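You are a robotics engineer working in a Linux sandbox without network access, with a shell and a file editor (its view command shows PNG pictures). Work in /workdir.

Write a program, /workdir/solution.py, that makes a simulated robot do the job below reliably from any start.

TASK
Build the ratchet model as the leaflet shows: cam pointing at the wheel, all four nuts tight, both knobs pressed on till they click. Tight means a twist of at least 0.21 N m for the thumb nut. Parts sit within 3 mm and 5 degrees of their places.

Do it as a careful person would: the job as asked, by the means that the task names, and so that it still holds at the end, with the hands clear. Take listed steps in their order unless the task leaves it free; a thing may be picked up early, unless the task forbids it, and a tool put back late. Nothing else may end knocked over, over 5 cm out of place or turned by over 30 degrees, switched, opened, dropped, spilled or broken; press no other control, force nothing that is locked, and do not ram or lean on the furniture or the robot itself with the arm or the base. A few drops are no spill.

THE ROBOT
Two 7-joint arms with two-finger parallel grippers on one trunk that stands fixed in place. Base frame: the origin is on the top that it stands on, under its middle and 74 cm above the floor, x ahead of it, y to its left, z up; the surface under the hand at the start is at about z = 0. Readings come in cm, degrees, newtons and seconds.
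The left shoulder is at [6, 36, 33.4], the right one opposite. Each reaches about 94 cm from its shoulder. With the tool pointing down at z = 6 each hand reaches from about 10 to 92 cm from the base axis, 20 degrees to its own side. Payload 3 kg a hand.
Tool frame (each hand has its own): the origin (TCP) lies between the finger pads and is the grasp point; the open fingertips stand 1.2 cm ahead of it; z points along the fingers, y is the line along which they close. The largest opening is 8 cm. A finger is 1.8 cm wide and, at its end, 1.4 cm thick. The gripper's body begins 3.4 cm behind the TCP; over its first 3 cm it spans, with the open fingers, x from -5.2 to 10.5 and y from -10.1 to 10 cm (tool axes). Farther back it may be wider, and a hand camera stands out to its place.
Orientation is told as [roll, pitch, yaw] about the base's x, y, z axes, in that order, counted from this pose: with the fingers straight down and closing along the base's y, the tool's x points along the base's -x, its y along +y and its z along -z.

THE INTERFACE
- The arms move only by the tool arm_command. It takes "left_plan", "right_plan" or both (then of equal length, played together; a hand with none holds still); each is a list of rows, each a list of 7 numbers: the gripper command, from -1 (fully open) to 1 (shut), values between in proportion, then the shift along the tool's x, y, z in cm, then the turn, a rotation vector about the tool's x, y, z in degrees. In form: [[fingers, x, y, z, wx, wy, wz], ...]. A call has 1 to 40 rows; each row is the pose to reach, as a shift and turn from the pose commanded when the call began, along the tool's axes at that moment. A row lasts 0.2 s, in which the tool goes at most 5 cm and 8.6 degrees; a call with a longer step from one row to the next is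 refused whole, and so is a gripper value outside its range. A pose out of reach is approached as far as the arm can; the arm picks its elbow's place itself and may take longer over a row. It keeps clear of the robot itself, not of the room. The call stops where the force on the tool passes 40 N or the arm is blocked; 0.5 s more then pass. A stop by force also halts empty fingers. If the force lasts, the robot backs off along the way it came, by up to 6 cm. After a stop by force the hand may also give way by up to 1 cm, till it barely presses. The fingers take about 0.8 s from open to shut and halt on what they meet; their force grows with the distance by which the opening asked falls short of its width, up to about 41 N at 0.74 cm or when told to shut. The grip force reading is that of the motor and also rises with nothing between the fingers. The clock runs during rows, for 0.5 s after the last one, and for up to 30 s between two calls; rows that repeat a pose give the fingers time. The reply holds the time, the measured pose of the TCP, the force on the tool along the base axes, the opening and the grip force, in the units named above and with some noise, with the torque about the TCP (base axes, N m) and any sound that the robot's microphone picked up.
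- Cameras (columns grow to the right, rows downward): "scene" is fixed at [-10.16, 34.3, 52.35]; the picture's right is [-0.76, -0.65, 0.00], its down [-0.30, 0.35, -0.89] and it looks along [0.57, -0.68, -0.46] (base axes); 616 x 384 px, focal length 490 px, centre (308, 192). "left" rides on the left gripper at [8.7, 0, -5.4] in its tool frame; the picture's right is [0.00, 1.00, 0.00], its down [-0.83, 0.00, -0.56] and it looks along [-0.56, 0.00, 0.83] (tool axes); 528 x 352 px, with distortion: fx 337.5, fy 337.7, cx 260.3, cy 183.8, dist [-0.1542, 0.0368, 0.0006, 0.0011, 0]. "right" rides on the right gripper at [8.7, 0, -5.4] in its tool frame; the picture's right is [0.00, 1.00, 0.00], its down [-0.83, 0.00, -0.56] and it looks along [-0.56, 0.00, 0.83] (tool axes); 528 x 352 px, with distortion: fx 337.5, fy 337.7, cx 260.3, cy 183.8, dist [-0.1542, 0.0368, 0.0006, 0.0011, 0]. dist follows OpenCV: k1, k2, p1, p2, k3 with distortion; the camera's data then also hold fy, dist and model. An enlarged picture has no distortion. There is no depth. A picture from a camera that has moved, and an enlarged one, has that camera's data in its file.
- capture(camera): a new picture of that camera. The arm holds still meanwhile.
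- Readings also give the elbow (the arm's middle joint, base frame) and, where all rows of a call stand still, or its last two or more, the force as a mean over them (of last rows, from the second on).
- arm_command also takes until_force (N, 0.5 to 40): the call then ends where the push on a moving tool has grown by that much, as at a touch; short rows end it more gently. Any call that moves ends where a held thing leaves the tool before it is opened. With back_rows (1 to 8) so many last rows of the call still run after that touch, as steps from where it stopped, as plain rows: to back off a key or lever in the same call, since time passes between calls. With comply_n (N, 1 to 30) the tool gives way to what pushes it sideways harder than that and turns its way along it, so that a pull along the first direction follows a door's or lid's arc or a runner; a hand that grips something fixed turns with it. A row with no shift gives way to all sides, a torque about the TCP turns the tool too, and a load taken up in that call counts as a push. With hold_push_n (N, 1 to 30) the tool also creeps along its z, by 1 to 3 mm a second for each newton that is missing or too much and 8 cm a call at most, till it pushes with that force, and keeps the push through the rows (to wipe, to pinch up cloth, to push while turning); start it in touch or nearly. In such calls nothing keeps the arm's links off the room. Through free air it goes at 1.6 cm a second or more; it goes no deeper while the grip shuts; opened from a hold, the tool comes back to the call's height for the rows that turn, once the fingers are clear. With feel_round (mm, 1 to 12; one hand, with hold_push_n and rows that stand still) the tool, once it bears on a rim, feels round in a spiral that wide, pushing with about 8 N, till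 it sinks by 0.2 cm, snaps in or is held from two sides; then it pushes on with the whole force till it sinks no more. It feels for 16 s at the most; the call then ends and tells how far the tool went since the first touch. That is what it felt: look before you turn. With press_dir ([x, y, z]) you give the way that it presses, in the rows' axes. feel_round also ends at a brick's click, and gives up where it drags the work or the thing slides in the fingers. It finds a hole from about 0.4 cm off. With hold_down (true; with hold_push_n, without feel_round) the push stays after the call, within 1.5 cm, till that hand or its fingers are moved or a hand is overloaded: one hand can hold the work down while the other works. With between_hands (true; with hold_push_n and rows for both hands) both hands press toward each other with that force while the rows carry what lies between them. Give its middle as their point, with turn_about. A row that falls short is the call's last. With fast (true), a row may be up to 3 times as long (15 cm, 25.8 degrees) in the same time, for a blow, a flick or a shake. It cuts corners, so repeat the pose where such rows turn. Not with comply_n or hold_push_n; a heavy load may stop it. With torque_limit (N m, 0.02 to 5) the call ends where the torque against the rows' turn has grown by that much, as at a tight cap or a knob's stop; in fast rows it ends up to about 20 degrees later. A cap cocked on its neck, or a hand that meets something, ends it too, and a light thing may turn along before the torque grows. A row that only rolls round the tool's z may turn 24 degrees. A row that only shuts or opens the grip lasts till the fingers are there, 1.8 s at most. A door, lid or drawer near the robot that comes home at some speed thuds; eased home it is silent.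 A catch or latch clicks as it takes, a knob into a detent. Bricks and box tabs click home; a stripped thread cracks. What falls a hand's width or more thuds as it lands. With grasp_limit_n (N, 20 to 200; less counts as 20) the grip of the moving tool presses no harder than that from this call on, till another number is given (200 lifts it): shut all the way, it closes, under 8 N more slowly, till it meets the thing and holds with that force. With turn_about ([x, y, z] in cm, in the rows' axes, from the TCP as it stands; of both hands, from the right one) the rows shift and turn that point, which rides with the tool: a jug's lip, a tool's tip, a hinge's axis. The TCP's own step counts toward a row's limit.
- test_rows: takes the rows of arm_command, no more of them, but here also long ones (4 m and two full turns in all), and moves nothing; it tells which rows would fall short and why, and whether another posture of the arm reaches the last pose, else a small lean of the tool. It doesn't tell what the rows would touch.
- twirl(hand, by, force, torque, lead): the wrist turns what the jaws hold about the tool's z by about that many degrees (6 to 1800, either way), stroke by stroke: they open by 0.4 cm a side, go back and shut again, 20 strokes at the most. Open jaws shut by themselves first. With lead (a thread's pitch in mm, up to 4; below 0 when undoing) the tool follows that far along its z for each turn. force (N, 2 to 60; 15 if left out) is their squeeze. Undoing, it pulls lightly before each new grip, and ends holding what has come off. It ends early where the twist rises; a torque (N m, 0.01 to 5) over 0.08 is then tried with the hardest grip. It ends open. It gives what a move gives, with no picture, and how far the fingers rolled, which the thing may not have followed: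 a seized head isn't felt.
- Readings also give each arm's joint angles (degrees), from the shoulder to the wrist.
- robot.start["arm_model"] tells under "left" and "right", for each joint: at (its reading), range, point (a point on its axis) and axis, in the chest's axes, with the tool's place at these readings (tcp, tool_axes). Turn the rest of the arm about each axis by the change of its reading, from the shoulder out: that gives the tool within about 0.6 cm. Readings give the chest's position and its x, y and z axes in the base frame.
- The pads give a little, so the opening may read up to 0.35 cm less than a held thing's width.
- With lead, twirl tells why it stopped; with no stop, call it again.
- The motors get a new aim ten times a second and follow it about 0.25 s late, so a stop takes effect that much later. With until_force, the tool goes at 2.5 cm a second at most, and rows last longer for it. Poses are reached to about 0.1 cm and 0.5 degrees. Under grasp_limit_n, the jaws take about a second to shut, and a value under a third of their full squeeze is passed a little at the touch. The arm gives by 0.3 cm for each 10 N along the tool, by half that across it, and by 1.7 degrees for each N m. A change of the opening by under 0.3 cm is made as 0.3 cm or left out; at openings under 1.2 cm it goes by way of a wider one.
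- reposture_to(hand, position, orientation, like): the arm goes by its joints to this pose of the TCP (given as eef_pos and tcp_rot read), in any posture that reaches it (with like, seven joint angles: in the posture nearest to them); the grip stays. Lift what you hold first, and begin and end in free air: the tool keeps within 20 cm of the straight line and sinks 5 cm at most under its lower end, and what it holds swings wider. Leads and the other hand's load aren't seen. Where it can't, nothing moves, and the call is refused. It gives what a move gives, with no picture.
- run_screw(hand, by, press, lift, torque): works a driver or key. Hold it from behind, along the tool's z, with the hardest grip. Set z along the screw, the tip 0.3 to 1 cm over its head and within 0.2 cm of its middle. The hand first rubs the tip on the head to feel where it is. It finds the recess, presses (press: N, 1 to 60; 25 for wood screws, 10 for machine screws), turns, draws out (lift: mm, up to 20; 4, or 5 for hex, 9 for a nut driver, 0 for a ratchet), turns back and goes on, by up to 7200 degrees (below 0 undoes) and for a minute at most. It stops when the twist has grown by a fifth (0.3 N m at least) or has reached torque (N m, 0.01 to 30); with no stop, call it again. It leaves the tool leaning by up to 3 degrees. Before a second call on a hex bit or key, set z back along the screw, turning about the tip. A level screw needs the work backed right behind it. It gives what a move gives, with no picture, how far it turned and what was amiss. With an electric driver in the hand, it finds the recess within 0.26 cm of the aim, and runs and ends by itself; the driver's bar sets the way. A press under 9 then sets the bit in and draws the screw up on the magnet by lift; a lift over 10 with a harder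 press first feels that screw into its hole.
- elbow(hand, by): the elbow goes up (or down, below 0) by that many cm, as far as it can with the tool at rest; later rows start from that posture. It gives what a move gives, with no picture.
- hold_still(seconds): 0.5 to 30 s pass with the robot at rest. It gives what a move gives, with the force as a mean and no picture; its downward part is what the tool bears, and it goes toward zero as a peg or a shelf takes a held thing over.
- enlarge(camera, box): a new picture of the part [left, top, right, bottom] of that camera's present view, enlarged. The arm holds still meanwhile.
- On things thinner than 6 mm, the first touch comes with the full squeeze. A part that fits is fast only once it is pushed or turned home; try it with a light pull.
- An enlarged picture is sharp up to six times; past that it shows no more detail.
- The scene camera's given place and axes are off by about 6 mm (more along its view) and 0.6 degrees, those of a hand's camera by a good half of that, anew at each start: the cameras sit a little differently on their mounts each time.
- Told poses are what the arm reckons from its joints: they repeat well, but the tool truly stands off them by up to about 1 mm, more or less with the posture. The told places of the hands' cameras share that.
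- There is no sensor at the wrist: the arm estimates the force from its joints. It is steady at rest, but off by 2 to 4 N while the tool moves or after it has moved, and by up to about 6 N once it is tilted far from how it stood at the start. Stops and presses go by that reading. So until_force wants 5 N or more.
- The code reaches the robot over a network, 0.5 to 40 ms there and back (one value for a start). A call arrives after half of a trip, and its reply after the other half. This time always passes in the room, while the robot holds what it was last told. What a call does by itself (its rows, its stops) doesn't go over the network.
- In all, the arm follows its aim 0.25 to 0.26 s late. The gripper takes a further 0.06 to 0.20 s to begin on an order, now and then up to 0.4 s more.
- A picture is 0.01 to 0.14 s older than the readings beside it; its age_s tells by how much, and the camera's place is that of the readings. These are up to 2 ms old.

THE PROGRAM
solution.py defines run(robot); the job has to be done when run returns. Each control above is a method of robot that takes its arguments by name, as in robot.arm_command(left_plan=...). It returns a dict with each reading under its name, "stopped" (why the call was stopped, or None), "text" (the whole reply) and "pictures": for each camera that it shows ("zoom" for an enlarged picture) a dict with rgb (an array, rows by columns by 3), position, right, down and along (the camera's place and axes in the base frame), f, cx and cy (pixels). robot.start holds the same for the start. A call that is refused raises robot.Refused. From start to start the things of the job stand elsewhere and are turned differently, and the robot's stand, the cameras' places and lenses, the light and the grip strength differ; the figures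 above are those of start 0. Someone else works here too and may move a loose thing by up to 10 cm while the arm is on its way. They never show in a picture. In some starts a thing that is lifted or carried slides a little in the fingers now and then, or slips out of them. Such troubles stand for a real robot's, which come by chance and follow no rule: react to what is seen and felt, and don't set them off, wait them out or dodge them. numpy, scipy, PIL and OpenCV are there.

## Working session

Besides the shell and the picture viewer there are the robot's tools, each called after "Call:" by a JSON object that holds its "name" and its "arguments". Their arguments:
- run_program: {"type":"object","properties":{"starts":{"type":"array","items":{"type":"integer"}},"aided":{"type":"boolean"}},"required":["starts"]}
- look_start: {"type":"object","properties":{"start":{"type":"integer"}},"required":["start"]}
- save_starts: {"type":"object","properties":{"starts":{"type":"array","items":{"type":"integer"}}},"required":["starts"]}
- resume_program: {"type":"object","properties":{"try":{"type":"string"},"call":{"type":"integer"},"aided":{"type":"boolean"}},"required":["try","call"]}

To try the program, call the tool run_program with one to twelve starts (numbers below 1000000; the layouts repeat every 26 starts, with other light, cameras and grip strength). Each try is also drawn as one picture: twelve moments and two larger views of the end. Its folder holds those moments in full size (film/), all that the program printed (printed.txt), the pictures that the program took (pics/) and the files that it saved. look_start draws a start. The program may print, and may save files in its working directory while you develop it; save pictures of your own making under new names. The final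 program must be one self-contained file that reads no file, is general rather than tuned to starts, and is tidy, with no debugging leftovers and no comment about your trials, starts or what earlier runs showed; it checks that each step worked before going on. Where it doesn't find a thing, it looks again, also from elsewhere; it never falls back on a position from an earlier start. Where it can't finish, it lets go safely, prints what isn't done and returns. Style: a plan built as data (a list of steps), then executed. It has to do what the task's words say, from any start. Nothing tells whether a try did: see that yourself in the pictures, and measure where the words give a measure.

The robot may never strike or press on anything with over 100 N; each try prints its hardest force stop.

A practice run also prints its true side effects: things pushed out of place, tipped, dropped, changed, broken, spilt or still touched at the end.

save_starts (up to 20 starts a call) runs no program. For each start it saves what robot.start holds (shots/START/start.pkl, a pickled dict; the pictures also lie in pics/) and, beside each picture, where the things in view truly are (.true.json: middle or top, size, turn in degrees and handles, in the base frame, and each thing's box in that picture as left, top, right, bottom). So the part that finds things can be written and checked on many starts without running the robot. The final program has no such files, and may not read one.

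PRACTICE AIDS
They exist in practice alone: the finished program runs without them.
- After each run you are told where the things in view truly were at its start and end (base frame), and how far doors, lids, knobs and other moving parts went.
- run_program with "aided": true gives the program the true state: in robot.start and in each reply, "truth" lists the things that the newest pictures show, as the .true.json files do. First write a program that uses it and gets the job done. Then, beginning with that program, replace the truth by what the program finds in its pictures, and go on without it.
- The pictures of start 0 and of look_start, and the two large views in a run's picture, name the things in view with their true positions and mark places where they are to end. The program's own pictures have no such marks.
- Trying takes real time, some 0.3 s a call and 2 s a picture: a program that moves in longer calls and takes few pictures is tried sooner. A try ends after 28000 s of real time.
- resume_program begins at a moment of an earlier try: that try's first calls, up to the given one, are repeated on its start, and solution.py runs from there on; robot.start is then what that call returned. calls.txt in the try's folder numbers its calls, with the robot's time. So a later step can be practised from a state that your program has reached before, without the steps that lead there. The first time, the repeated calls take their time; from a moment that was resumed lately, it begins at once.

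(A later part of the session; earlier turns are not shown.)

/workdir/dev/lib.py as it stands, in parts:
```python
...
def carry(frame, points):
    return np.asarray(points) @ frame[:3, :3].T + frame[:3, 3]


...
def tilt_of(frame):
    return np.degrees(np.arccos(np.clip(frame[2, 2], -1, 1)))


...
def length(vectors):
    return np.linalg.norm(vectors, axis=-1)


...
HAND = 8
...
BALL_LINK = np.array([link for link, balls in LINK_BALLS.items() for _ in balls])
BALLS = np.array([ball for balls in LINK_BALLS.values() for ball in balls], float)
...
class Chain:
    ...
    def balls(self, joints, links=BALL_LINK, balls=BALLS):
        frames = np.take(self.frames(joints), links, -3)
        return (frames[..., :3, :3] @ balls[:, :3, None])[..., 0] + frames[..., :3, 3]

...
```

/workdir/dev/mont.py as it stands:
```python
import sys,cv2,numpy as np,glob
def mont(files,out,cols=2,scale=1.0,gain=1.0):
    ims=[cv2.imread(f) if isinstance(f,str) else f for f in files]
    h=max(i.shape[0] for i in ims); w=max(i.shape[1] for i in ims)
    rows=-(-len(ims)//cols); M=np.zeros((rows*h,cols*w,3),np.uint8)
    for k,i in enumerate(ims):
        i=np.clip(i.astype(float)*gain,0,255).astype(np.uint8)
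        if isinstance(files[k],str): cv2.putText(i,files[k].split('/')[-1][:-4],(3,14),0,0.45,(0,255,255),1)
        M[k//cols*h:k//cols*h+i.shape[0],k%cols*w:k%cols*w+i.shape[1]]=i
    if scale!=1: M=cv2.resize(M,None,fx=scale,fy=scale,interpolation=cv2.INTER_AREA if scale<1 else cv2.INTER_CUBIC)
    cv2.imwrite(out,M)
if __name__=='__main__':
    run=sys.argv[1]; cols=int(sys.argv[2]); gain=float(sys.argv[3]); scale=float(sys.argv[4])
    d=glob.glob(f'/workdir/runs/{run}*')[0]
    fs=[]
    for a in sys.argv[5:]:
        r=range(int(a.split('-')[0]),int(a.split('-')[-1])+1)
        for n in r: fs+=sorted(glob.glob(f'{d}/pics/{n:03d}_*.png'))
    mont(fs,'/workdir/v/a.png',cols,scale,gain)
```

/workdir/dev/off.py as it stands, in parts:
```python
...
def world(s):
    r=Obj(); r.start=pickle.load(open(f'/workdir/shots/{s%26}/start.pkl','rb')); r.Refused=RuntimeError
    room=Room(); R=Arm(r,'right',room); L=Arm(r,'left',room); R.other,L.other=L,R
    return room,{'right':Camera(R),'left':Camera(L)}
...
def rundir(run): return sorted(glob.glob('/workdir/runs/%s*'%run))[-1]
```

```bash
cd /workdir && cat src/8_job.py; for f in build tail_log tail_a tail_survey tail_p ck lo ref off maps study; do echo "### $f"; cat dev/$f.py; done
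```

```text
# ---------------------------------------------------------------- taking and placing

CARRY_HEIGHT = 10.5    # of a part's underside above its place: clear of the studs and shafts
LEANS = (0, 12, -12, 24, 36, 48)
IN_HAND = (0.15, 0.15, 0.05, 0, 0, 2)


class Missing(Trouble):
    """A thing is not where it was thought to be."""

    def __init__(self, thing):
        super().__init__(f"the {thing.kind.name} is not where it was")
        self.thing = thing


@dataclass
class Approach:
    """A pose at which the hand works, and the posture above it from which the arm goes straight down."""
    tool: np.ndarray
    hover: np.ndarray
    opening: float
    cost: float


def grip_for(kind, yaw, lean):
    """The tool's pose in a part's frame: leaning about the closing line, with the fingertips at their height."""
    depth = FINGERTIP * np.cos(np.radians(lean)) + 0.9 * abs(np.sin(np.radians(lean)))
    return upright(0, 0, kind.tips + depth, yaw) @ pose(axes=turn("y", lean) @ FINGERS_DOWN)


def turned_round(kind, frame):
    """The poses that are as good as this one for a part of this kind."""
    return [frame] if kind.closing else [frame @ upright(0, 0, 0, yaw) for yaw in range(0, 360, 15)]


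class Planner:
    """Finds ways for a hand to come down on a pose."""

    def __init__(self, room, without):
        self.room, self.things = room, [thing for thing in room.things if thing not in without]
        self.near, self.wide = grown(room.fixtures, 0.25), grown(room.fixtures, 1)

    def hand_cost(self, tool, opening):
        """0 where the hand has room, more where it is cramped, None where it does not fit."""
        points = carry(tool, hand_points(opening))
        wall = self.room.to_walls(points).min()
        if wall < 0.7 or (points[:, 2] - at_cells(self.near, points)).min() < 0.15:
            return None
        gap = min([1] + [thing.clearance(points) for thing in self.things if apart(thing.frame, tool) < thing.kind.extent + 14])
        if gap < 0.15:
            return None
        return 10.0 * (wall < 2) + 10.0 * ((points[:, 2] - at_cells(self.wide, points)).min() < 0.15) + 20 * (1 - gap)

    def approaches(self, arm, tools, openings, lift):
        """Ways to reach any of some (tool pose, cost) pairs, cheapest first."""
        options = []
        for tool, cost in tools:
            fits = [(extra + 4 * rank, opening) for rank, opening in enumerate(openings)
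                    if (extra := self.hand_cost(tool, opening)) is not None]
            joints = arm.chain.postures(tool) if fits else []
            if len(joints):
                gaps = arm.gap(joints, working=True, other=arm.other.rest)
                costs = np.where(gaps > 0.8, arm.awkwardness(joints, gaps), np.inf)
                options += [(cost + min(fits)[0] + costs[k], tool, joints[k], min(fits)[1])
                            for k in np.argsort(costs)[:12:4] if costs[k] < np.inf]
        for cost, tool, joints, opening in sorted(options, key=lambda option: option[0]):
            path = arm.chain.follow(joints, raised(tool, lift))
            if (path is not None and arm.gap(path, working=True, other=arm.other.rest).min() > 0.6
                    and arm.gap(path[-1], other=arm.other.rest) > 0.6):
                yield Approach(tool, path[-1], opening, cost)


def pick_openings(kind):
    return [min(kind.width + spare, OPEN) for spare in (1.6, 0.8)]


def place_openings(kind):
    return [kind.width + 0.45]


class Builder:
    """Carries out the steps of the plan."""

    def __init__(self, robot):
        self.room = Room()
        self.scene = Scene(self.room)
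        self.arms = [Arm(robot, side, self.room) for side in ("right", "left")]
        self.arms[0].other, self.arms[1].other = self.arms[::-1]
        for arm in self.arms:
            arm.camera = Camera(arm)
        self.working = self.arms[0]

    @property
    def base(self):
        return self.scene.things(BASE)[0]

    def clear_up(self):
        """Take both hands from wherever they start to their resting places, high over the table."""
        balls = np.vstack([arm.chain.balls(arm.joints) for arm in self.arms])
        radii = np.tile(BALLS[:, 3], 2) + WALL_TRIM + 1
        near_walls = [(np.array([0.0, 1.0]), -52.0), (np.array([-1.0, 0.0]), -72.0)]
        self.room.walls = [(normal, min(offset, (balls[:, :2] @ normal - radii).min())) for normal, offset in near_walls]
        for arm in self.arms[::-1]:
            if arm.tool[2, 3] < TALLEST + 6:
                arm.move(raised(arm.tool, TALLEST + 6 - arm.tool[2, 3]), until_force=15)
            arm.travel(arm.rest)
        self.room.walls = near_walls

    def survey(self):
        self.clear_up()
        scene, camera = self.scene, self.arms[0].camera
        views = scene.look_from(camera, (34, -36, 52), (36, -46, 0))
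        self.room.walls[0] = side_wall(*table_masks(views)[:2])
        scene.scan(camera, views)
        wall = self.room.walls[0][1]
        for x, y, target_x, target_y in ((32, 42, 34, 40), (34, 70, 36, 70), (22, 55, 14, 55), (26, 18, 18, 14),
                                         (52, 15, 56, 11)):
            try:
                scene.scan(camera, scene.look_from(camera, (x, wall + y, 48), (target_x, wall + target_y, 0)))
            except Trouble:
                continue
        scene.chart()
        self.room.update()
        scene.calibrate(camera)
        scene.chart()
        self.room.update()
        print("missing", scene.missing(), camera.mount.round(2))

    def use(self, arm):
        """Make an arm the working one."""
        arm.other.travel(arm.other.rest)
        self.working = arm
        if not arm.camera.calibrated:
            self.scene.look_from(arm.camera, (34, -8, 50), (34, -12, 0))
            self.scene.calibrate(arm.camera)

    def choose_grasp(self, thing, goal):
        """Ways to take a thing such that the same hold can put it at a goal, best first."""
        kind = thing.kind
        self.room.update([thing])
        planner = Planner(self.room, [thing])
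        for arm, lean in sorted(itertools.product(self.arms, LEANS), key=lambda pair: abs(pair[1]) + 6 * (pair[0].side == "left")):
            found = []
            for yaw in kind.closing or (0,):
                grip = grip_for(kind, yaw, lean)
                takes = list(itertools.islice(planner.approaches(
                    arm, [(frame @ grip, 0) for frame in turned_round(kind, thing.frame)], pick_openings(kind), CARRY_HEIGHT), 4))
                put = next(planner.approaches(arm, [(frame @ grip, 0) for frame in turned_round(kind, goal)],
                                              place_openings(kind), CARRY_HEIGHT - goal[2, 3]), None) if takes else None
                found += [(take.cost + put.cost + 40 * (yaw == 180 and len(kind.closing) == 2), take) for take in takes if put]
            for _, take in sorted(found, key=lambda pair: pair[0]):
                yield arm, take

    def measure(self, arm, thing):
        """Look closely at a loose thing from above and note where it is."""
        kind, middle = thing.kind, carry(thing.frame, thing.kind.middle)
        views = [arm.camera.close(middle, min(kind.reach + 1.2, 6))] + [arm.camera.wide() for _ in range(kind is COVER)]
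        match = locate(kind, thing.frame, views, self.scene.others(thing))
        if DEBUG: DEBUG('hover', views, kind, thing.frame, [match])
        if match.support < 0.55:
            raise Missing(thing)
        thing.frame = match.frame
        return views

    def take(self, arm, thing, approach):
        kind, grip = thing.kind, inverse(thing.frame) @ approach.tool
        self.use(arm)
        self.room.update()
        arm.travel(approach.hover)
        arm.set_fingers(approach.opening)
        views = self.measure(arm, thing)
        if not kind.closing:
            thing.frame = pose(thing.frame[:3, 3], (approach.tool @ inverse(grip))[:3, :3])
        arm.move(raised(thing.frame @ grip, CARRY_HEIGHT - 3))
        if arm.move(thing.frame @ grip, until_force=8)["stopped"]:
            raise Missing(thing)
        views.append(arm.camera.close(carry(thing.frame, kind.middle), min(kind.reach + 0.6, 6)))
        near = locate(kind, thing.frame, views[-1:], self.scene.others(thing), 0.3)
        match = refine(kind, near.frame, views, self.scene.others(thing), (0.2, 0.2, 0.1, 0, 0, 2), (0.2, 0.1))
        if DEBUG: DEBUG('grasp', views, kind, thing.frame, [match])
        if near.support < 0.45:
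            raise Missing(thing)
        thing.frame = match.frame
        arm.move(thing.frame @ grip)
        arm.set_fingers(0)
        print(" ", arm.side, "width", arm.width, "cost %.0f" % approach.cost, "support %.2f %.2f" % (near.support, match.support), "z %.2f" % match.frame[2, 3])
        if abs(arm.width - kind.width + 0.1) > 0.35:
            raise Missing(thing)
        arm.load, arm.grip = thing, inverse(arm.tool) @ thing.frame
        arm.move(raised(arm.tool, CARRY_HEIGHT))
        self.room.update([thing])
        self.check_hold(arm)

    def look_for(self, thing):
        """Forget where a loose thing was and find it anew, first near that place."""
        arm, (x, y) = self.working, thing.frame[:2, 3]
        self.room.things.remove(thing)
        self.room.update()
        for eye in ((x, y, 36), (x + 8, y + 8, 44), (34, -20, 50)):
            try:
                self.scene.scan(arm.camera, self.scene.look_from(arm.camera, eye, (x, y, 0)))
            except Trouble:
                continue
            if not self.scene.missing():
                break
        self.room.update()

    def check_hold(self, arm):
        """See how the thing sits in the fingers."""
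        thing = arm.load
        views = [arm.camera.close(carry(thing.frame, thing.kind.middle), thing.kind.reach + 0.6)]
        match = locate(thing.kind, thing.frame, views, reach=0.3, slack=IN_HAND)
        if DEBUG: DEBUG('hold', views, thing.kind, thing.frame, [match])
        print("   hold", unscrew(inverse(thing.frame) @ match.frame)[[0, 1, 2, 5]].round(2), "%.2f" % match.support)
        arm.grip, thing.frame = inverse(arm.tool) @ match.frame, match.frame

    def measure_base(self, arm, views):
        base = self.base
        match = refine(BASE, base.frame, views, self.scene.others(base), (0.5, 0.5, 0.08, 0.1, 0.1, 2))
        if DEBUG: DEBUG('base', views, BASE, base.frame, [match])
        print("   base", unscrew(inverse(base.frame) @ match.frame).round(2), "%.2f %.2f" % (match.support, match.shown))
        if match.support < 0.6:
            raise Trouble("the base is not where it was")
        base.frame = upright(*match.frame[:3, 3], yaw_of(match.frame))
        for thing in self.room.things:
            if thing.seat is not None:
                thing.frame = base.frame @ thing.seat

    def bring(self, arm, step):
        """Carry the held thing to just above what it goes onto; returns its pose on the base when home."""
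        thing = arm.load
        seats = turned_round(thing.kind, step.seat)
        planner = Planner(self.room, [thing])
        tools = [(self.base.frame @ seat @ inverse(arm.grip), 0) for seat in seats]
        tools = [(tool, 3 * (tool[:2, 0] @ (self.base.frame[:2, 3] - tool[:2, 3]))) for tool, _ in tools]
        approach = next(planner.approaches(arm, tools, place_openings(thing.kind), CARRY_HEIGHT - step.seat[2, 3]), None)
        seat = inverse(self.base.frame) @ approach.tool @ arm.grip
        arm.travel(approach.hover)
        arm.settle()
        self.check_hold(arm)
        views = [arm.camera.wide()]
        self.measure_base(arm, views)
        arm.move(raised(self.base.frame @ seat, CARRY_HEIGHT - 1.5 - seat[2, 3]) @ inverse(arm.grip))
        arm.move(raised(self.base.frame @ seat, step.entry + 0.7 - seat[2, 3]) @ inverse(arm.grip), until_force=10)
        self.check_hold(arm)
        views.append(arm.camera.wide())
        self.measure_base(arm, views)
        arm.move(raised(self.base.frame @ seat, step.entry + 0.3 - seat[2, 3]) @ inverse(arm.grip), step=0.3)
        return seat

    def let_go(self, arm, seat):
        thing = arm.load
        arm.load, thing.seat, thing.frame = None, seat, self.base.frame @ seat
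        arm.set_fingers(place_openings(thing.kind)[0])
        arm.move(raised(arm.tool, CARRY_HEIGHT + 1 - seat[2, 3]))
        arm.set_fingers(OPEN)
        views = [arm.camera.close(carry(thing.frame, thing.kind.middle), min(thing.kind.reach + 1, 6))]
        self.measure_base(arm, [arm.camera.wide()])
        match = refine(thing.kind, thing.frame, views, self.scene.others(thing), (0.05, 0.05, 0.5, 0, 0, 10))
        if DEBUG: DEBUG('placed', views, thing.kind, thing.frame, [match])
        print("   placed", unscrew(inverse(thing.frame) @ match.frame)[[0, 1, 2, 5]].round(2), "%.2f" % match.support)

    def slide_on(self, arm, step):
        seat = self.bring(arm, step)
        reply = arm.move(raised(self.base.frame @ seat, -0.3) @ inverse(arm.grip), step=0.3, until_force=7)
        print("   down", unscrew(inverse(self.base.frame @ seat) @ arm.load.frame)[:3].round(2), arm.force, bool(reply["stopped"]))
        self.let_go(arm, seat)

    def screw_on(self, arm, step):
        raise Trouble("not yet")

    def press_on(self, arm, step):
        raise Trouble("not yet")

    def build_in(self, step):
        for _ in range(3):
            try:
                thing = next(thing for thing in self.scene.things(step.kind) if thing.seat is None)
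                arm, approach = next(self.choose_grasp(thing, self.base.frame @ step.seat))
                self.take(arm, thing, approach)
                return step.method(self, arm, step)
            except Missing as missing:
                print("  missing", missing.thing.kind.name)
                arm.load = None
                arm.set_fingers(approach.opening)
                arm.move(pose((*arm.tool[:2, 3], 13), arm.tool[:3, :3]))
                self.look_for(missing.thing)
        raise Trouble("gave up")


# ---------------------------------------------------------------- the plan

@dataclass
class Step:
    kind: Kind
    seat: np.ndarray    # the part's pose on the base when it is home
    entry: float        # height of the top of what it goes onto
    method: object


STUD_TOP, COVER_TOP = FACE + 5.7, FACE + 4.1
PLAN = [
    Step(BUSH, upright(*MAIN_POST, FACE), FACE + 2.8, Builder.slide_on),
    Step(WHEEL, upright(*MAIN_POST, FACE + 1.0), FACE + 2.8, Builder.slide_on),
    Step(GREEN_PAWL, upright(*PAWL_PINS[0], FACE), FACE + 2.2, Builder.slide_on),
    Step(RED_PAWL, upright(*PAWL_PINS[1], FACE), FACE + 2.2, Builder.slide_on),
    Step(CAM, upright(*CAM_PIN, FACE), FACE + 2.2, Builder.slide_on),
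    Step(BLOCK, upright(1.8, 5.2, FACE), FACE + 1.6, Builder.slide_on),
    Step(BLOCK, upright(1.8, -5.2, FACE, 180), FACE + 1.6, Builder.slide_on),
    *(Step(SPACER, upright(*stud, FACE), STUD_TOP, Builder.slide_on) for stud in STUDS),
    Step(COVER, upright(0, 0, FACE + 3.8), FACE + 6.0, Builder.slide_on),
    *(Step(NUT, upright(*stud, COVER_TOP), STUD_TOP, Builder.screw_on) for stud in STUDS),
    Step(YELLOW_KNOB, upright(*CAM_PIN, COVER_TOP + 0.2), FACE + 5.8, Builder.press_on),
    Step(PURPLE_KNOB, upright(*MAIN_POST, COVER_TOP + 0.2), FACE + 6.0, Builder.press_on),
]
### build
import sys,glob
# usage: build.py [extra tail file]; without: the final program
src=''.join(open(f).read() for f in sorted(glob.glob('/workdir/src/[0-9]*.py')))
open('/workdir/dev/lib.py','w').write(src+'DEBUG=None\n')
for t in sys.argv[1:]: src+='\n\n'+open(t).read()
open('/workdir/solution.py','w').write(src)
### tail_log
import os,pickle,time,traceback,glob,copy
np.set_printoptions(suppress=True,precision=2,linewidth=150)
def pack(v):
    return dict(png=cv2.imencode('.jpg',v.rgb,[1,96])[1],tool=v.tool,opening=v.opening,joints=v.joints,other=v.other_joints,focal=v.focal,middle=v.middle,side=v.camera.arm.side,mount=v.camera.mount.copy(),tint=v.camera.tint)
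LOG=[]; B=None; CK=[]; CLOCK=[0]
def DEBUG(tag,views,kind,frame,matches):
    LOG.append(dict(tag=tag,clock=CLOCK[0],views=[pack(v) for v in (views[:1] if tag=='identify' else views)],kind=kind.name,frame=frame,things=[(t.kind.name,t.frame) for t in B.room.things],matches=[(m.kind.name,m.frame,m.support,m.shown,m.score) for m in matches if m]))
_read=Arm.read
def _r(self,reply):
    CLOCK[0]=reply['clock']; return _read(self,reply)
Arm.read=_r
def state(B):
    return dict(things=[(t.kind.name,t.frame,t.support,t.seat) for t in B.room.things],walls=list(B.room.walls),fixtures=B.room.fixtures,cams=[(a.camera.mount,a.camera.tint,a.camera.calibrated) for a in B.arms],
      data=[{k:v for k,v in a.camera.data.items() if k!='rgb'} for a in B.arms],joints=B.arms[0].joints.copy(),fingers=[a.fingers for a in B.arms],clock=CLOCK[0])
def checkpoint(i):
    B.arms[0].settle(); CK.append(dict(step=i,**state(B))); print('== step',i,PLAN[i].kind.name if i<len(PLAN) else '','clock',CLOCK[0])
def restore(robot):
    for f in sorted(glob.glob('/workdir/runs/*/ckpt.pkl'))[::-1]:
        for c in pickle.load(open(f,'rb')):
            j=np.array(robot.start['right_joint angles'])*Chain('right').signs+Chain('right').zeros
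            if abs(c['clock']-robot.start['clock'])<2+.02*c['clock'] and length(Chain('right').tool(c['joints'])[:3,3]-robot.start['right_eef_pos'])<3 and f.split('start')[-1].split('/')[0]==os.getcwd().split('start')[-1]:
                print('restored',f[14:17],c['clock'],robot.start['clock'],np.abs(c['joints']-j).max())
                robot.start['pictures']={s:dict(d,rgb=np.zeros((352,528,3),'u1')) for s,d in zip(('right','left'),c['data'])}
                B=Builder(robot); KN={k.name:k for k in KINDS}
                B.room.things=[Thing(KN[n],f,s,seat) for n,f,s,seat in c['things']]; B.room.walls=c['walls']; B.room.fixtures=c['fixtures']
                for a,cam,fi in zip(B.arms,c['cams'],c['fingers']): a.camera.mount,a.camera.tint,a.camera.calibrated=cam; a.fingers=fi
                B.room.update(); return B,c['step']
    raise SystemExit('no checkpoint %s %s %s'%(robot.start['clock'],robot.start['right_eef_pos'],j))
def dump():
    if B.scene.stations: pickle.dump([[pack(v) for v in g] for g in B.scene.stations],open('survey.pkl','wb'))
    pickle.dump(dict(log=LOG,**state(B)),open('log.pkl','wb')); pickle.dump(CK,open('ckpt.pkl','wb'))
REF=[]
_call=Arm.call
def _c(self,control,**a):
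    q0=self.joints.copy()
    try: r=_call(self,control,**a); ok=True; return r
    except Trouble: ok=False; raise
    finally:
        if control=='reposture_to':
            REF.append((self.side,q0,np.array(a['like'])*self.chain.signs+self.chain.zeros,self.joints.copy(),self.other.joints.copy(),ok)); pickle.dump(REF,open('ref.pkl','wb'))
Arm.call=_c
### tail_a
LAST=12; SKIP=(5,6)
def run(robot):
    global B
    t=time.time(); first=0
    if robot.start['clock']>0: B,first=restore(robot)
    else: B=Builder(robot)
    try:
        if robot.start['clock']==0: B.survey(); print('%.0fs'%(time.time()-t))
        for i in range(first,LAST):
            if i in SKIP: continue
            checkpoint(i); B.build_in(PLAN[i])
        checkpoint(LAST)
    except Exception: print(traceback.format_exc()[-500:])
    print('%.0fs'%(time.time()-t)); dump()
### tail_survey
def run(robot):
    global B
    B=Builder(robot); t=time.time()
    try: B.survey()
    except Exception: print(traceback.format_exc()[-300:])
    print('%.0fs'%(time.time()-t),B.arms[0].set_fingers(0)['right_finger_force']); dump()
### tail_p
def run(robot):
    global B
    B=Builder(robot); B.clear_up(); R,L=B.arms; R.set_fingers(4); L.set_fingers(4); out=[]; t0=time.time()
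    c=pickle.load(open('/workdir/v/map7.pkl','rb')); B.room.things=[Thing({k.name:k for k in KINDS}[n],f,su) for n,f,su,_ in c['things']]; B.room.walls=c['walls']; B.room.fixtures=c['fixtures']; B.room.update()
    def ok(arm,tool):
        way=unscrew(inverse(arm.tool)@tool); t=robot.test_rows(**{arm.side+'_plan':[[arm.fingers,*way.tolist()]]})['text'].split('\n')[0]
        out.append((arm.side,tool,t)); return 'no clear posture' not in t and 'no posture' not in t
    def least(arm,c,phi,yaw,lean,z=1.7,lo=4,hi=28):
        for _ in range(5):
            r=(lo+hi)/2; tool=upright(*c,z,phi)@upright(r,0,0,yaw)@pose(axes=turn('y',lean)@FINGERS_DOWN)
            if ok(arm,tool): hi=r
            else: lo=r
        return hi
    for phi in (0,-45,-80):
        print('mast',phi,' '.join('%d/%d:%.1f'%(y,l,least(R,(0,0),phi,y,l)) for y,l in ((0,0),(0,24),(0,48),(0,60),(180,0),(180,-15),(180,-30),(90,0),(45,48),(-45,48))),flush=True)
    print('base',' '.join('%d/%d:%.1f'%(y,l,least(R,(6,-36),20,y,l,lo=10,hi=26)) for y,l in ((60,0),(90,0),(120,0),(150,0),(60,48),(90,48),(120,-30),(90,-30),(-60,48),(-120,-30))))
    pickle.dump(out,open('oracle.pkl','wb'))
    R.set_fingers(0); res=[]
    for z in (8,20,26,31,36,41,46):
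        tool=upright(36,-44,z,90)@pose(axes=turn('y',60)@FINGERS_DOWN)
        try:
            if z==8: R.go([raised(tool,8)])
            R.move(tool); r=R.move(pose((0,-14,0))@tool,step=.5,until_force=6)
            res.append((z,round(carry(R.tool,hand_points(0.0))[:,1].min(),2),round(carry(R.tool,(0,0,1.2))[1],2),bool(r['stopped']))); R.move(tool)
        except Trouble as t: res.append((z,str(t)[:40]))
    print(res)
### ck
import sys,re,glob
d=sorted(glob.glob('/workdir/runs/%s*'%sys.argv[1]))[-1]
calls=[l.split() for l in open(d+'/calls.txt')]
for m in re.finditer(r'== step (\d+) (.*) clock ([\d.]+)',open(d+'/printed.txt').read()):
    c=min((c for c in calls if c[3].startswith('hold_still')),key=lambda c:abs(float(c[1])-float(m[3])))
    print(m[1],m[2],'call',c[0],end='; ')
### lo
# lo.py RUN tag[,tag] [kind] [first] [count] : montage of logged views
from off import *
D=loadlog(rundir(sys.argv[1])); tags=sys.argv[2].split(','); kind=sys.argv[3] if len(sys.argv)>3 else ''
L=[l for l in D['log'] if (l['tag'] in tags or tags==['all']) and (kind in l['kind'] or kind=='-')]
a=int(sys.argv[4]) if len(sys.argv)>4 else 0; n=int(sys.argv[5]) if len(sys.argv)>5 else 6
ims=[cv2.resize(logover(l),(528,352)) for l in L[a:][:n]]; print(len(L),[l['views'][0]['side'] for l in L[a:][:n]])
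c=min(3,len(ims)) if len(ims)!=4 else 2
while len(ims)%c: ims.append(ims[0]*0)
cv2.imwrite('/workdir/v/a.png',np.vstack([np.hstack(ims[i:i+c]) for i in range(0,len(ims),c)]))
### ref
from t import *
room.walls=[(np.array([0,1.]),-95.),(np.array([-1.,0]),-90.)]; room.fixtures[:]=0; room.update()
for f in sorted(glob.glob('/workdir/runs/%s*/ref.pkl'%sys.argv[1])):
  R=pickle.load(open(f,'rb'))
  for side,q0,q1,q2,oq,ok in R:
    a=cams[side].arm; P=np.linspace(q0,q1,13); T=a.chain.tool(P)[:,:3,3]
    if not ok or np.abs(q2-q1).max()>8:
        print(f[14:17],side,'OK' if ok else 'REFUSED',q0.round(0),q1.round(0),(q2-q1).round(0) if ok else '')
        if not ok: print('    gaps',a.gap(P,other=oq).round(1),'z',T[[0,6,12],2].round(0),'bulge %.1f'%length(T-np.linspace(T[0],T[-1],13)).max(),pairs(q1)[:2])
  print(len(R))
### off
import sys,time,pickle,glob,json,re; sys.path.insert(0,'/workdir/dev')
from lib import *
from mont import mont
np.set_printoptions(precision=2,suppress=True,linewidth=170)
class Obj: pass
def world(s):
    r=Obj(); r.start=pickle.load(open(f'/workdir/shots/{s%26}/start.pkl','rb')); r.Refused=RuntimeError
    room=Room(); R=Arm(r,'right',room); L=Arm(r,'left',room); R.other,L.other=L,R
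    return room,{'right':Camera(R),'left':Camera(L)}
def unpack(d,cams):
    v=View.__new__(View); v.camera=cams[d['side']]; v.tool=d['tool']; v.opening=d['opening']; v.joints=d['joints']; v.other_joints=d['other']
    v.rgb=cv2.imdecode(d['png'],1); v.size=np.array(v.rgb.shape[1::-1]); v.focal=d['focal']; v.middle=d['middle']
    return v
def survey(s):
    f=sorted(glob.glob(f'/workdir/runs/*_start{s}/survey.pkl'))[-1]
    room,cams=world(s)
    return room,cams,[[unpack(d,cams) for d in g] for g in pickle.load(open(f,'rb'))]
def bgr(v,gain=1): return np.clip(v.rgb[:,:,::-1]*float(gain),0,255).astype('u1').copy()
def truth(s):
    seen={}
    for f in glob.glob(f'/workdir/shots/{s%26}/pics/*.true.json'):
        d=json.load(open(f))
        for t in (d if isinstance(d,list) else d.get('things',d)): seen[(t['name'],tuple(t['centre']))]=t
    return list(seen.values())
def overlay(v,kind,frame,others=(),gain=1.3,k=1,reach=0.1):
    im=bgr(v,gain)
    if k!=1: im=cv2.resize(im,None,fx=k,fy=k,interpolation=cv2.INTER_CUBIC)
    e=find_edges(v,kind,frame,others,reach)
    if len(e.points)==0: return im
    ok=e.strong&(np.abs(e.misses(frame))<np.hypot(.05,1.2*e.scales))
    for (u,w),o in zip((v.project(carry(frame,e.points))+.5)*k-.5,ok): cv2.circle(im,(int(round(u)),int(round(w))),1,(0,255,0) if o else (0,0,255),-1)
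    return im
KN={k.name:k for k in KINDS}
def lastrun(s): return sorted(glob.glob(f'/workdir/runs/*_start{s}'))[-1]
def mapimg(s,D):
    room,cams,G=survey(s); top=0;n=0
    for g in G:
        a,seen=flatten(g,lambda v:v.smooth,MAP); top=top+a*seen[...,None]; n=n+seen
    im=np.clip(top/np.maximum(n,1)[...,None]*1.3,0,255)[...,::-1].astype('u1').copy()
    f=D['fixtures']>0; im[f]=im[f]*0.6+np.array([0,0,90])
    for nrm,o in D['walls']: im[np.abs(MAP[...,:2]@nrm-o)<.2]=(0,255,255)
    for name,fr,*_ in D["things"]:
        for p in KN[name].prisms:
            cv2.polylines(im,[np.int32(cell_of(carry(fr,p.corners([0])))[:,::-1]*16)],True,(255,255,0),1,shift=4)
    return im[::-1,::-1].copy()
def loadlog(s):
    D=pickle.load(open((s if isinstance(s,str) else lastrun(s))+'/log.pkl','rb')); return D
def logviews(l,s=0):
    room,cams=world(s); vs=[unpack(d,cams) for d in l['views']]
    vs[0].camera.mount=l['views'][0]['mount'].copy(); vs[0].camera.tint=l['views'][0]['tint']; return vs
def logover(l,i=-1,gain=1.3):
    vs=logviews(l); m=max(l['matches'],key=lambda m:m[4]) if l['matches'] else (l['kind'],l['frame'],0,0)
    oth=[Thing(KN[n],f) for n,f in l['things'] if not (n==m[0] and apart(f,m[1])<1.5)]
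    im=overlay(vs[i],KN[m[0]],m[1],oth,gain); cv2.putText(im,'%s %s %.2f'%(l['tag'],m[0],m[2]),(3,14),0,.5,(0,255,255),1); return im
def builder(run,step=None):
    d=sorted(glob.glob('/workdir/runs/%s*'%run))[-1]; s=int(d.split('start')[-1])
    c=loadlog(d) if step is None else [c for c in pickle.load(open(d+'/ckpt.pkl','rb')) if c['step']==step][0]
    r=Obj(); r.start=pickle.load(open(f'/workdir/shots/{s%26}/start.pkl','rb')); r.Refused=RuntimeError
    B=Builder(r); B.room.things=[Thing(KN[n],f,s,seat) for n,f,s,seat in c['things']]; B.room.walls=c['walls']; B.room.fixtures=c['fixtures']
    for a in B.arms: a.joints=a.rest.copy()
    B.room.update(); return B
def rundir(run): return sorted(glob.glob('/workdir/runs/%s*'%run))[-1]
### maps
from off import *
def charted(s):
    D=loadlog(sorted(glob.glob(f'/workdir/runs/*_start{s}/survey.pkl'))[-1][:-11]); room,cams,G=survey(s)
    cams['right'].mount,cams['right'].tint,_=D['cams'][0]; sc=Scene(room); sc.stations=G
    room.things=[Thing(KN[n],f,su) for n,f,su,_ in D['things']]; sc.chart(); D['fixtures']=room.fixtures; D['walls']=room.walls
    return D
if __name__=='__main__':
    ss=[int(a) for a in sys.argv[1:]] or range(26); ims=[]
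    for s in ss:
        D=charted(s); pickle.dump({k:v for k,v in D.items() if k!='log'},open(f'/workdir/v/map{s}.pkl','wb'))
        im=mapimg(s,D); j=int(600-(D['walls'][0][1]+100)*4); im=np.pad(im,((0,0),(100,20),(0,0)))[:330,j-320:j+112]; im=cv2.resize(im,None,fx=.66,fy=.66,interpolation=cv2.INTER_AREA)
        cv2.putText(im,'%d %.0f'%(s,-D['walls'][1][1]),(5,210),0,.5,(0,255,255),1); ims.append(im)
    n=6; rows=[np.hstack(ims[i:i+n]+[ims[0]*0]*(n-len(ims[i:i+n]))) for i in range(0,len(ims),n)]
    cv2.imwrite('/workdir/v/a.png',np.vstack(rows))
### study
from off import *
EXTRA={0:[('cover',42.5,-17,-90)],10:[('cover',42.5,13,-90)],6:[('red pawl',18.8,-69.0,82)],11:[('cam',14.9,14.8,-45)],12:[('cam',28.8,5.2,-55)],14:[('spring block',14.3,-47.6,143)],20:[('spring block',24.95,-80.9,-43)]}
def setup(s):
    c=pickle.load(open(f'/workdir/v/map{s}.pkl','rb'))
    r=Obj(); r.start=pickle.load(open(f'/workdir/shots/{s%26}/start.pkl','rb')); r.Refused=RuntimeError
    B=Builder(r); B.room.things=[Thing(KN[n],f,su) for n,f,su,_ in c['things']]; B.room.walls=c['walls']; B.room.fixtures=c['fixtures']
    for n,x,y,a in EXTRA.get(s,[]):
        if n in B.scene.missing(): B.room.things.append(Thing(KN[n],upright(x,y,0,a)))
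    for a in B.arms: a.joints=a.rest.copy()
    B.room.update(); return B
def study(s):
    B=setup(s); out=[]; t0=time.time()
    for i,step in enumerate(PLAN):
        th=[t for t in B.scene.things(step.kind) if t.seat is None]; goal=B.base.frame@step.seat
        t=th[0]; r=next(B.choose_grasp(t,goal),None)
        if r is None:
            pl=Planner(B.room,[t]); k=t.kind
            def can(fr,op,lift): return [a.side[0]+str(l) for a in B.arms for l in LEANS if any(next(pl.approaches(a,[(f@grip_for(k,y,l),0) for f in turned_round(k,fr)],op,lift),None) for y in (k.closing[::max(1,len(k.closing)//8)] or (0,)))]
            out.append('\n    !%d %s %s yaw %.0f take %s put %s'%(i,k.name,t.frame[:2,3].round(0),yaw_of(t.frame),''.join(can(t.frame,pick_openings(k),CARRY_HEIGHT)),''.join(can(goal,place_openings(k),CARRY_HEIGHT-goal[2,3]))))
        else:
            lean=180-tilt_of(r[1].tool)
            if lean>1 or r[0].side=='left': out.append('%s:%s%.0f'%(step.kind.name[:5].strip(),r[0].side[0],lean))
        t.seat=step.seat; t.frame=goal
    return '%d (%.0fs) '%(s,time.time()-t0)+' '.join(sorted(out,key=lambda o:o[0]=='\n'))
if __name__=='__main__':
    from multiprocessing import Pool
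    for l in Pool(2).imap(study,[int(a) for a in sys.argv[1:]] or range(26)): print(l,flush=True)
```

```bash
cd /workdir && python3 dev/build.py && cd dev && python3 maps.py && python3 -c "
import cv2; print(cv2.imread('/workdir/v/a.png').shape)"; ls /workdir/runs | tail -5; ls /workdir/v | head -60
```

```text
(1090, 1710, 3)
040_start23
041_start24
041_start25
042_start4
043_start7
a.png
b.png
map0.pkl
map1.pkl
map10.pkl
map11.pkl
map12.pkl
map13.pkl
map14.pkl
map15.pkl
map16.pkl
map17.pkl
map18.pkl
map19.pkl
map2.pkl
map20.pkl
map21.pkl
map22.pkl
map23.pkl
map24.pkl
map25.pkl
map3.pkl
map4.pkl
map5.pkl
map6.pkl
map7.pkl
map8.pkl
map9.pkl
scenes_a.png
scenes_b.png
```

View /workdir/v/a.png

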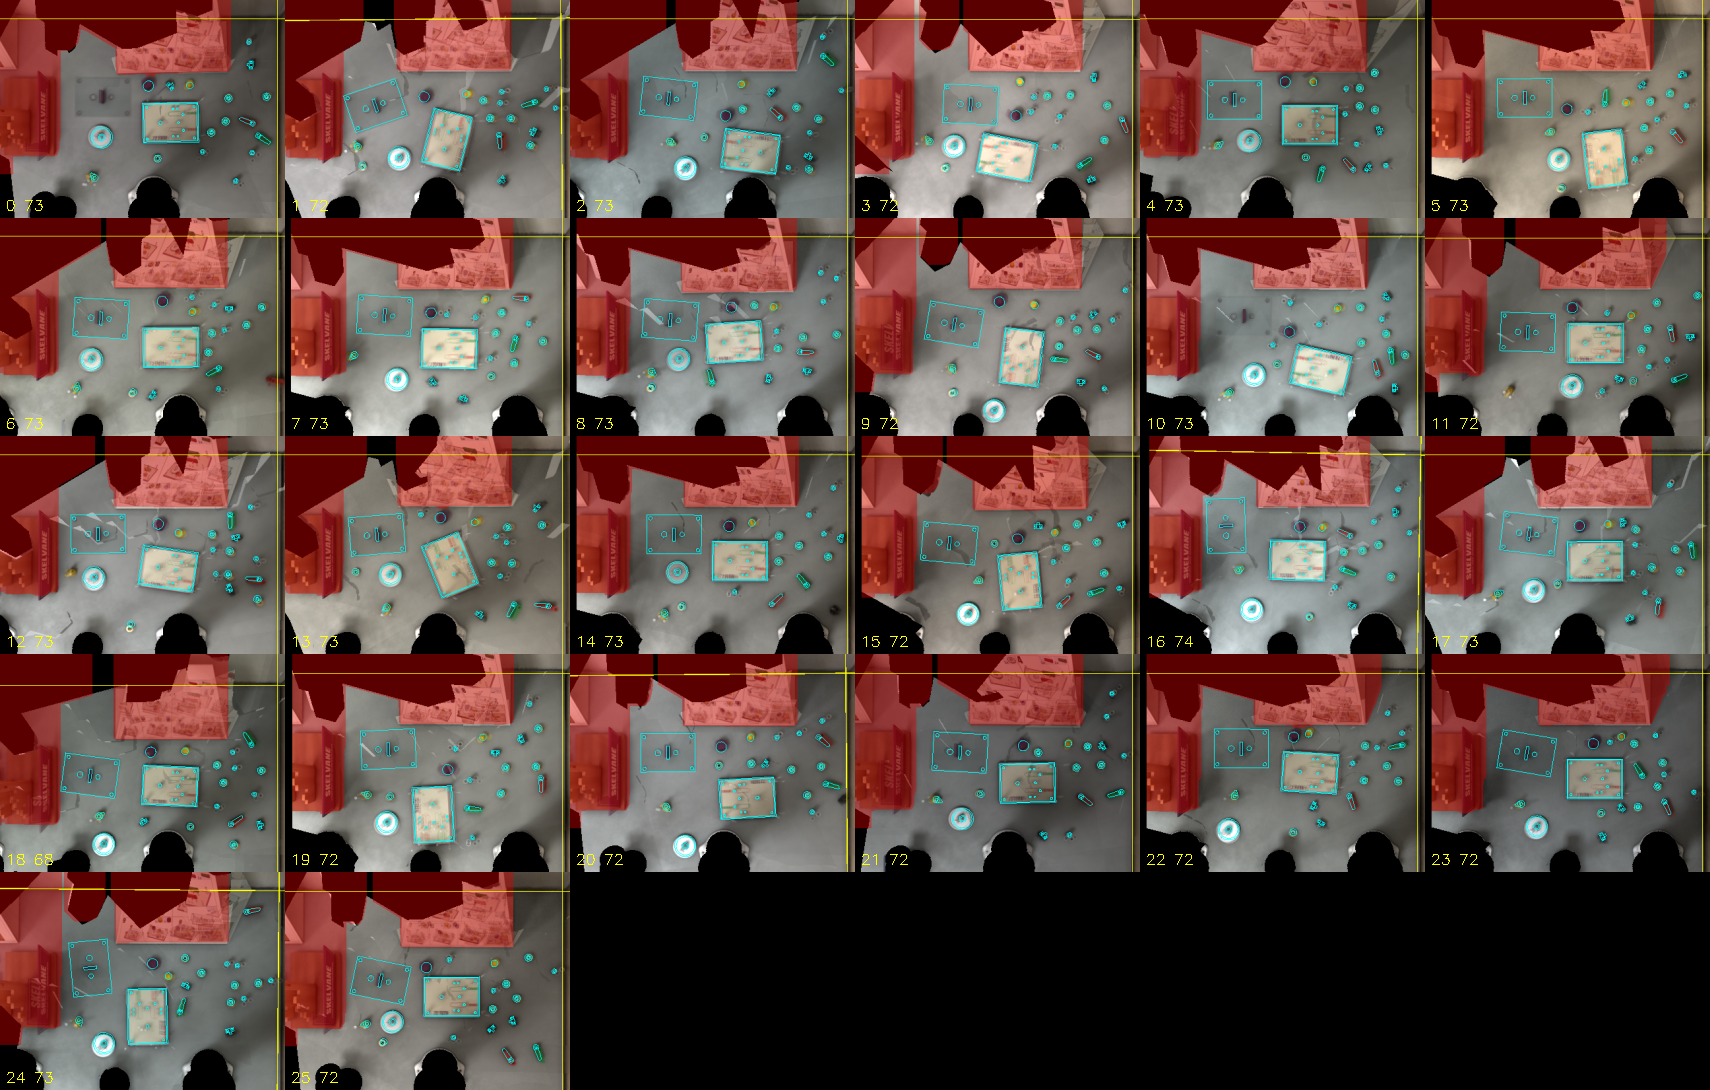

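View /workdir/start0/pics/000_scene.png

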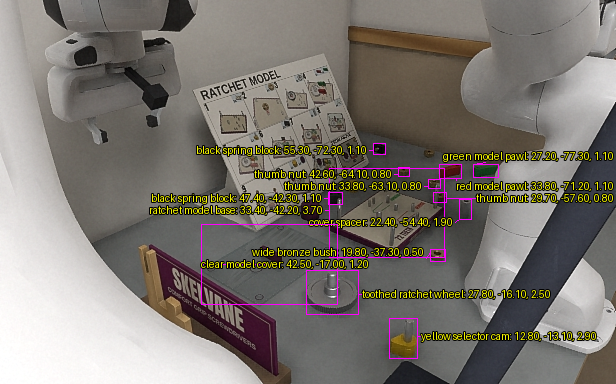

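```bash
cd /workdir/dev && cat > orc.py <<'E'
from off import *
room,cams=world(7); 
O=[]
for r in ('042','043'): O+=pickle.load(open(rundir(r)+'/oracle.pkl','rb'))
import collections
print(collections.Counter(re.sub(r'[-\d.]+','#',t)[:230] for _,_,t in O).most_common(8))
res=[]
for side,tool,t in O:
    ok='no clear posture' not in t and 'no posture' not in t
    c=np.array([6,-36]); 
    if length(tool[:2,3]-c)>28.1 or length(tool[:2,3])<length(tool[:2,3]-c): continue
    hb=BALLS[BALL_LINK==HAND]; C=carry(tool,hb[:,:3]); 
    ch=cams['right'].arm.chain; B0=ch.balls(cams['right'].arm.rest); sel=BALL_LINK<2
    g=(length(C[:,None]-B0[sel])-hb[:,3:]-BALLS[sel,3]).min(1)
    res.append((side,ok,g[:6].min(),g[6:9].min(),g[9:11].min(),g[11],180-tilt_of(tool),np.degrees(np.arctan2(*(tool[:2,3]-c)[::-1]))))
for side in ('right','left'):
  for k,n in ((2,'body'),(4,'cam'),(5,'bump')):
    R=[r for r in res if r[0]==side and r[k]<=min(r[2],r[4],r[5])]
    print(side,n,'feasible least',np.sort([r[k] for r in R if r[1]])[:8],'infeasible most',np.sort([r[k] for r in R if not r[1]])[::-1][:10])
E
python3 orc.py
```

```text
[("right hand would fall short: row # (row #: the arm would meet the robot's body; short by # cm and # degrees; no clear posture reaches the last pose from here; it does with the tool turned by [#, #, #] degrees about the base axes)", 115), ("right hand would fall short: row # (row #: the arm would meet the robot's body; short by # cm and # degrees; another posture of the arm reaches the last pose)", 102), ('every row is in reach', 65), ('right hand would fall short: row # (row #: joint #, # at its end (# is at the shoulder); short by # cm and # degrees; another posture of the arm reaches the last pose)', 40), ("left hand would fall short: row # (row #: the arm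 would meet the robot's body; short by # cm and # degrees; no clear posture reaches the last pose from here)", 25), ('right hand would fall short: row # (row #: joint #, # at its end (# is at the shoulder); short by # cm and # degrees; no clear posture reaches the last pose from here; it does with the tool turned by [#, #, #] degrees about the ba', 24), ("left hand would fall short: row # (row #: the arm would meet the robot's body; short by # cm and # degrees; another posture of the arm reaches the last pose)", 23), ("right hand would fall short: row # (row #: the arm would meet the robot's body; short by # cm and # degrees; no clear posture reaches the last pose from here)", 21)]
right body feasible least [2.9  3.02 3.05 3.08 3.09 3.22 3.29 3.47] infeasible most [4.22 3.97 3.82 3.82 3.43 3.43 3.43 3.43 3.4  3.37]
right cam feasible least [2.4  2.54 2.54 2.74 2.8  2.9  2.98 2.98] infeasible most [3.96 3.96 3.67 3.53 3.53 3.47 3.47 3.47 3.47 3.4 ]
right bump feasible least [2.11 2.57 3.02 3.15 3.48 3.48 3.48 3.55] infeasible most [4.05 4.05 3.6  3.6  3.55 3.55 3.05 3.02 2.66 2.57]
left body feasible least [4.22 4.45 4.93 5.02 6.7  6.7 ] infeasible most [13.41 12.95 12.03 10.22  6.7   3.97  3.82  3.43  3.02]
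left cam feasible least [3.29 3.4  3.78 3.9  3.9  3.96 3.96 4.28] infeasible most [13.87 13.7  13.37 13.2  12.37 12.2  10.39 10.22  9.39  8.89]
left bump feasible least [3.02 3.48 3.48 3.6  4.05 4.05 4.51 4.54] infeasible most [14.48 13.99 13.03 12.55 12.06 11.11 11.1  10.62 10.14  9.19]
```

```bash
cd /workdir/runs && ls 036*/ 2>/dev/null | head; for d in $(grep -l twirl */calls.txt); do echo $d $(grep -c twirl $d); done; d=$(dirname $(grep -l twirl */calls.txt | tail -1)); grep twirl $d/calls.txt | cut -c1-170| head -8; for d in $(grep -l twirl */calls.txt | tail -3); do echo "## $d"; cut -c1-330 $(dirname $d)/printed.txt | tail -14; done
```

```text
calls.txt
film
film.png
pics
printed.txt
solution.py
031_start7/calls.txt 5
033_start7/calls.txt 3
034_start7/calls.txt 3
035_start7/calls.txt 9
036_start7/calls.txt 9
037_start7/calls.txt 9
038_start7/calls.txt 9
524 657.8 s twirl
525 719.4 s twirl
526 755.7 s twirl
572 823.7 s twirl
574 835.7 s twirl
576 855.6 s twirl
578 884.5 s twirl
580 903.6 s twirl
## 036_start7/calls.txt
rest [0.16, 0.16, 0.15, 0.16, 0.16, 0.16]
free back 0.03+-0.04 free fwd 0.07+-0.07
same z 7.29 2.71 28.4 0.22+-0.17 2.75 [-0.5 -1.   3.5] [([36.1, -19.4, 6.6], -157.0, [-92.0])]
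deep z 7.19 2.71 28.9 0.25+-0.09 2.75 [-1.  -1.1  2.9] [([36.1, -19.4, 6.6], -157.0, [-92.0])]
high z 7.85 2.71 29.0 0.24+-0.12 2.73 [-4.3  1.2  3.3] [([36.1, -19.4, 6.6], -158.0, [-92.0])]
## 037_start7/calls.txt
  File "solution.py", line 1480, in run
    arm.set_fingers(4); arm.spin(-60-arm.joints[6]); arm.set_fingers(grip)
                        ~~~~~~~~^^^^^^^^^^^^^^^^^^^
  File "solution.py", line 577, in spin
    self.swing(self.joints, joints)
    ~~~~~~~~~~^^^^^^^^^^^^^^^^^^^^^
  File "solution.py", line 526, in swing
    reply = self.call("reposture_to", hand=self.side, position=places[-1].tolist(), orientation=angles.tolist(),
                      like=((end - self.chain.zeros) * self.chain.signs).tolist())
  File "solution.py", line 1465, in _c
    REF.append((self.side,q0,np.array(a['like'])*self.chain.signs+self.chain.zeros,self.joints.copy(),self.other.joints.copy(),ok)); pickle.dump(REF,open('ref.pkl','wb'))
                                                                                                      ^^^^^^^^^^^^^^^^^
AttributeError: 'NoneType' object has no attribute 'joints'
## 038_start7/calls.txt
[([36.1, -19.4, 6.6], -156.0, [-92.0])]
plain 23  [([36.0, -19.4, 6.6], -157.0, [-93.0])]
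shut while turning  [([36.0, -19.5, 6.6], -158.0, [-93.0])]
jerks  [([36.0, -19.5, 6.6], -158.0, [-93.0])]
arm_command was refused: row 1 steps farther than a row can; nothing moved
['-3:-0.43', '-7:-0.42', '-10:-0.13', '-14:-0.08', '-18:-0.05', '-21:-0.13', '-25:0.19', '-29:0.30', '-32:0.05', '-36:-0.21', '-40:-0.14', '-43:-0.08'] [([36.0, -19.5, 6.6], -157.0, [-93.0])]
```

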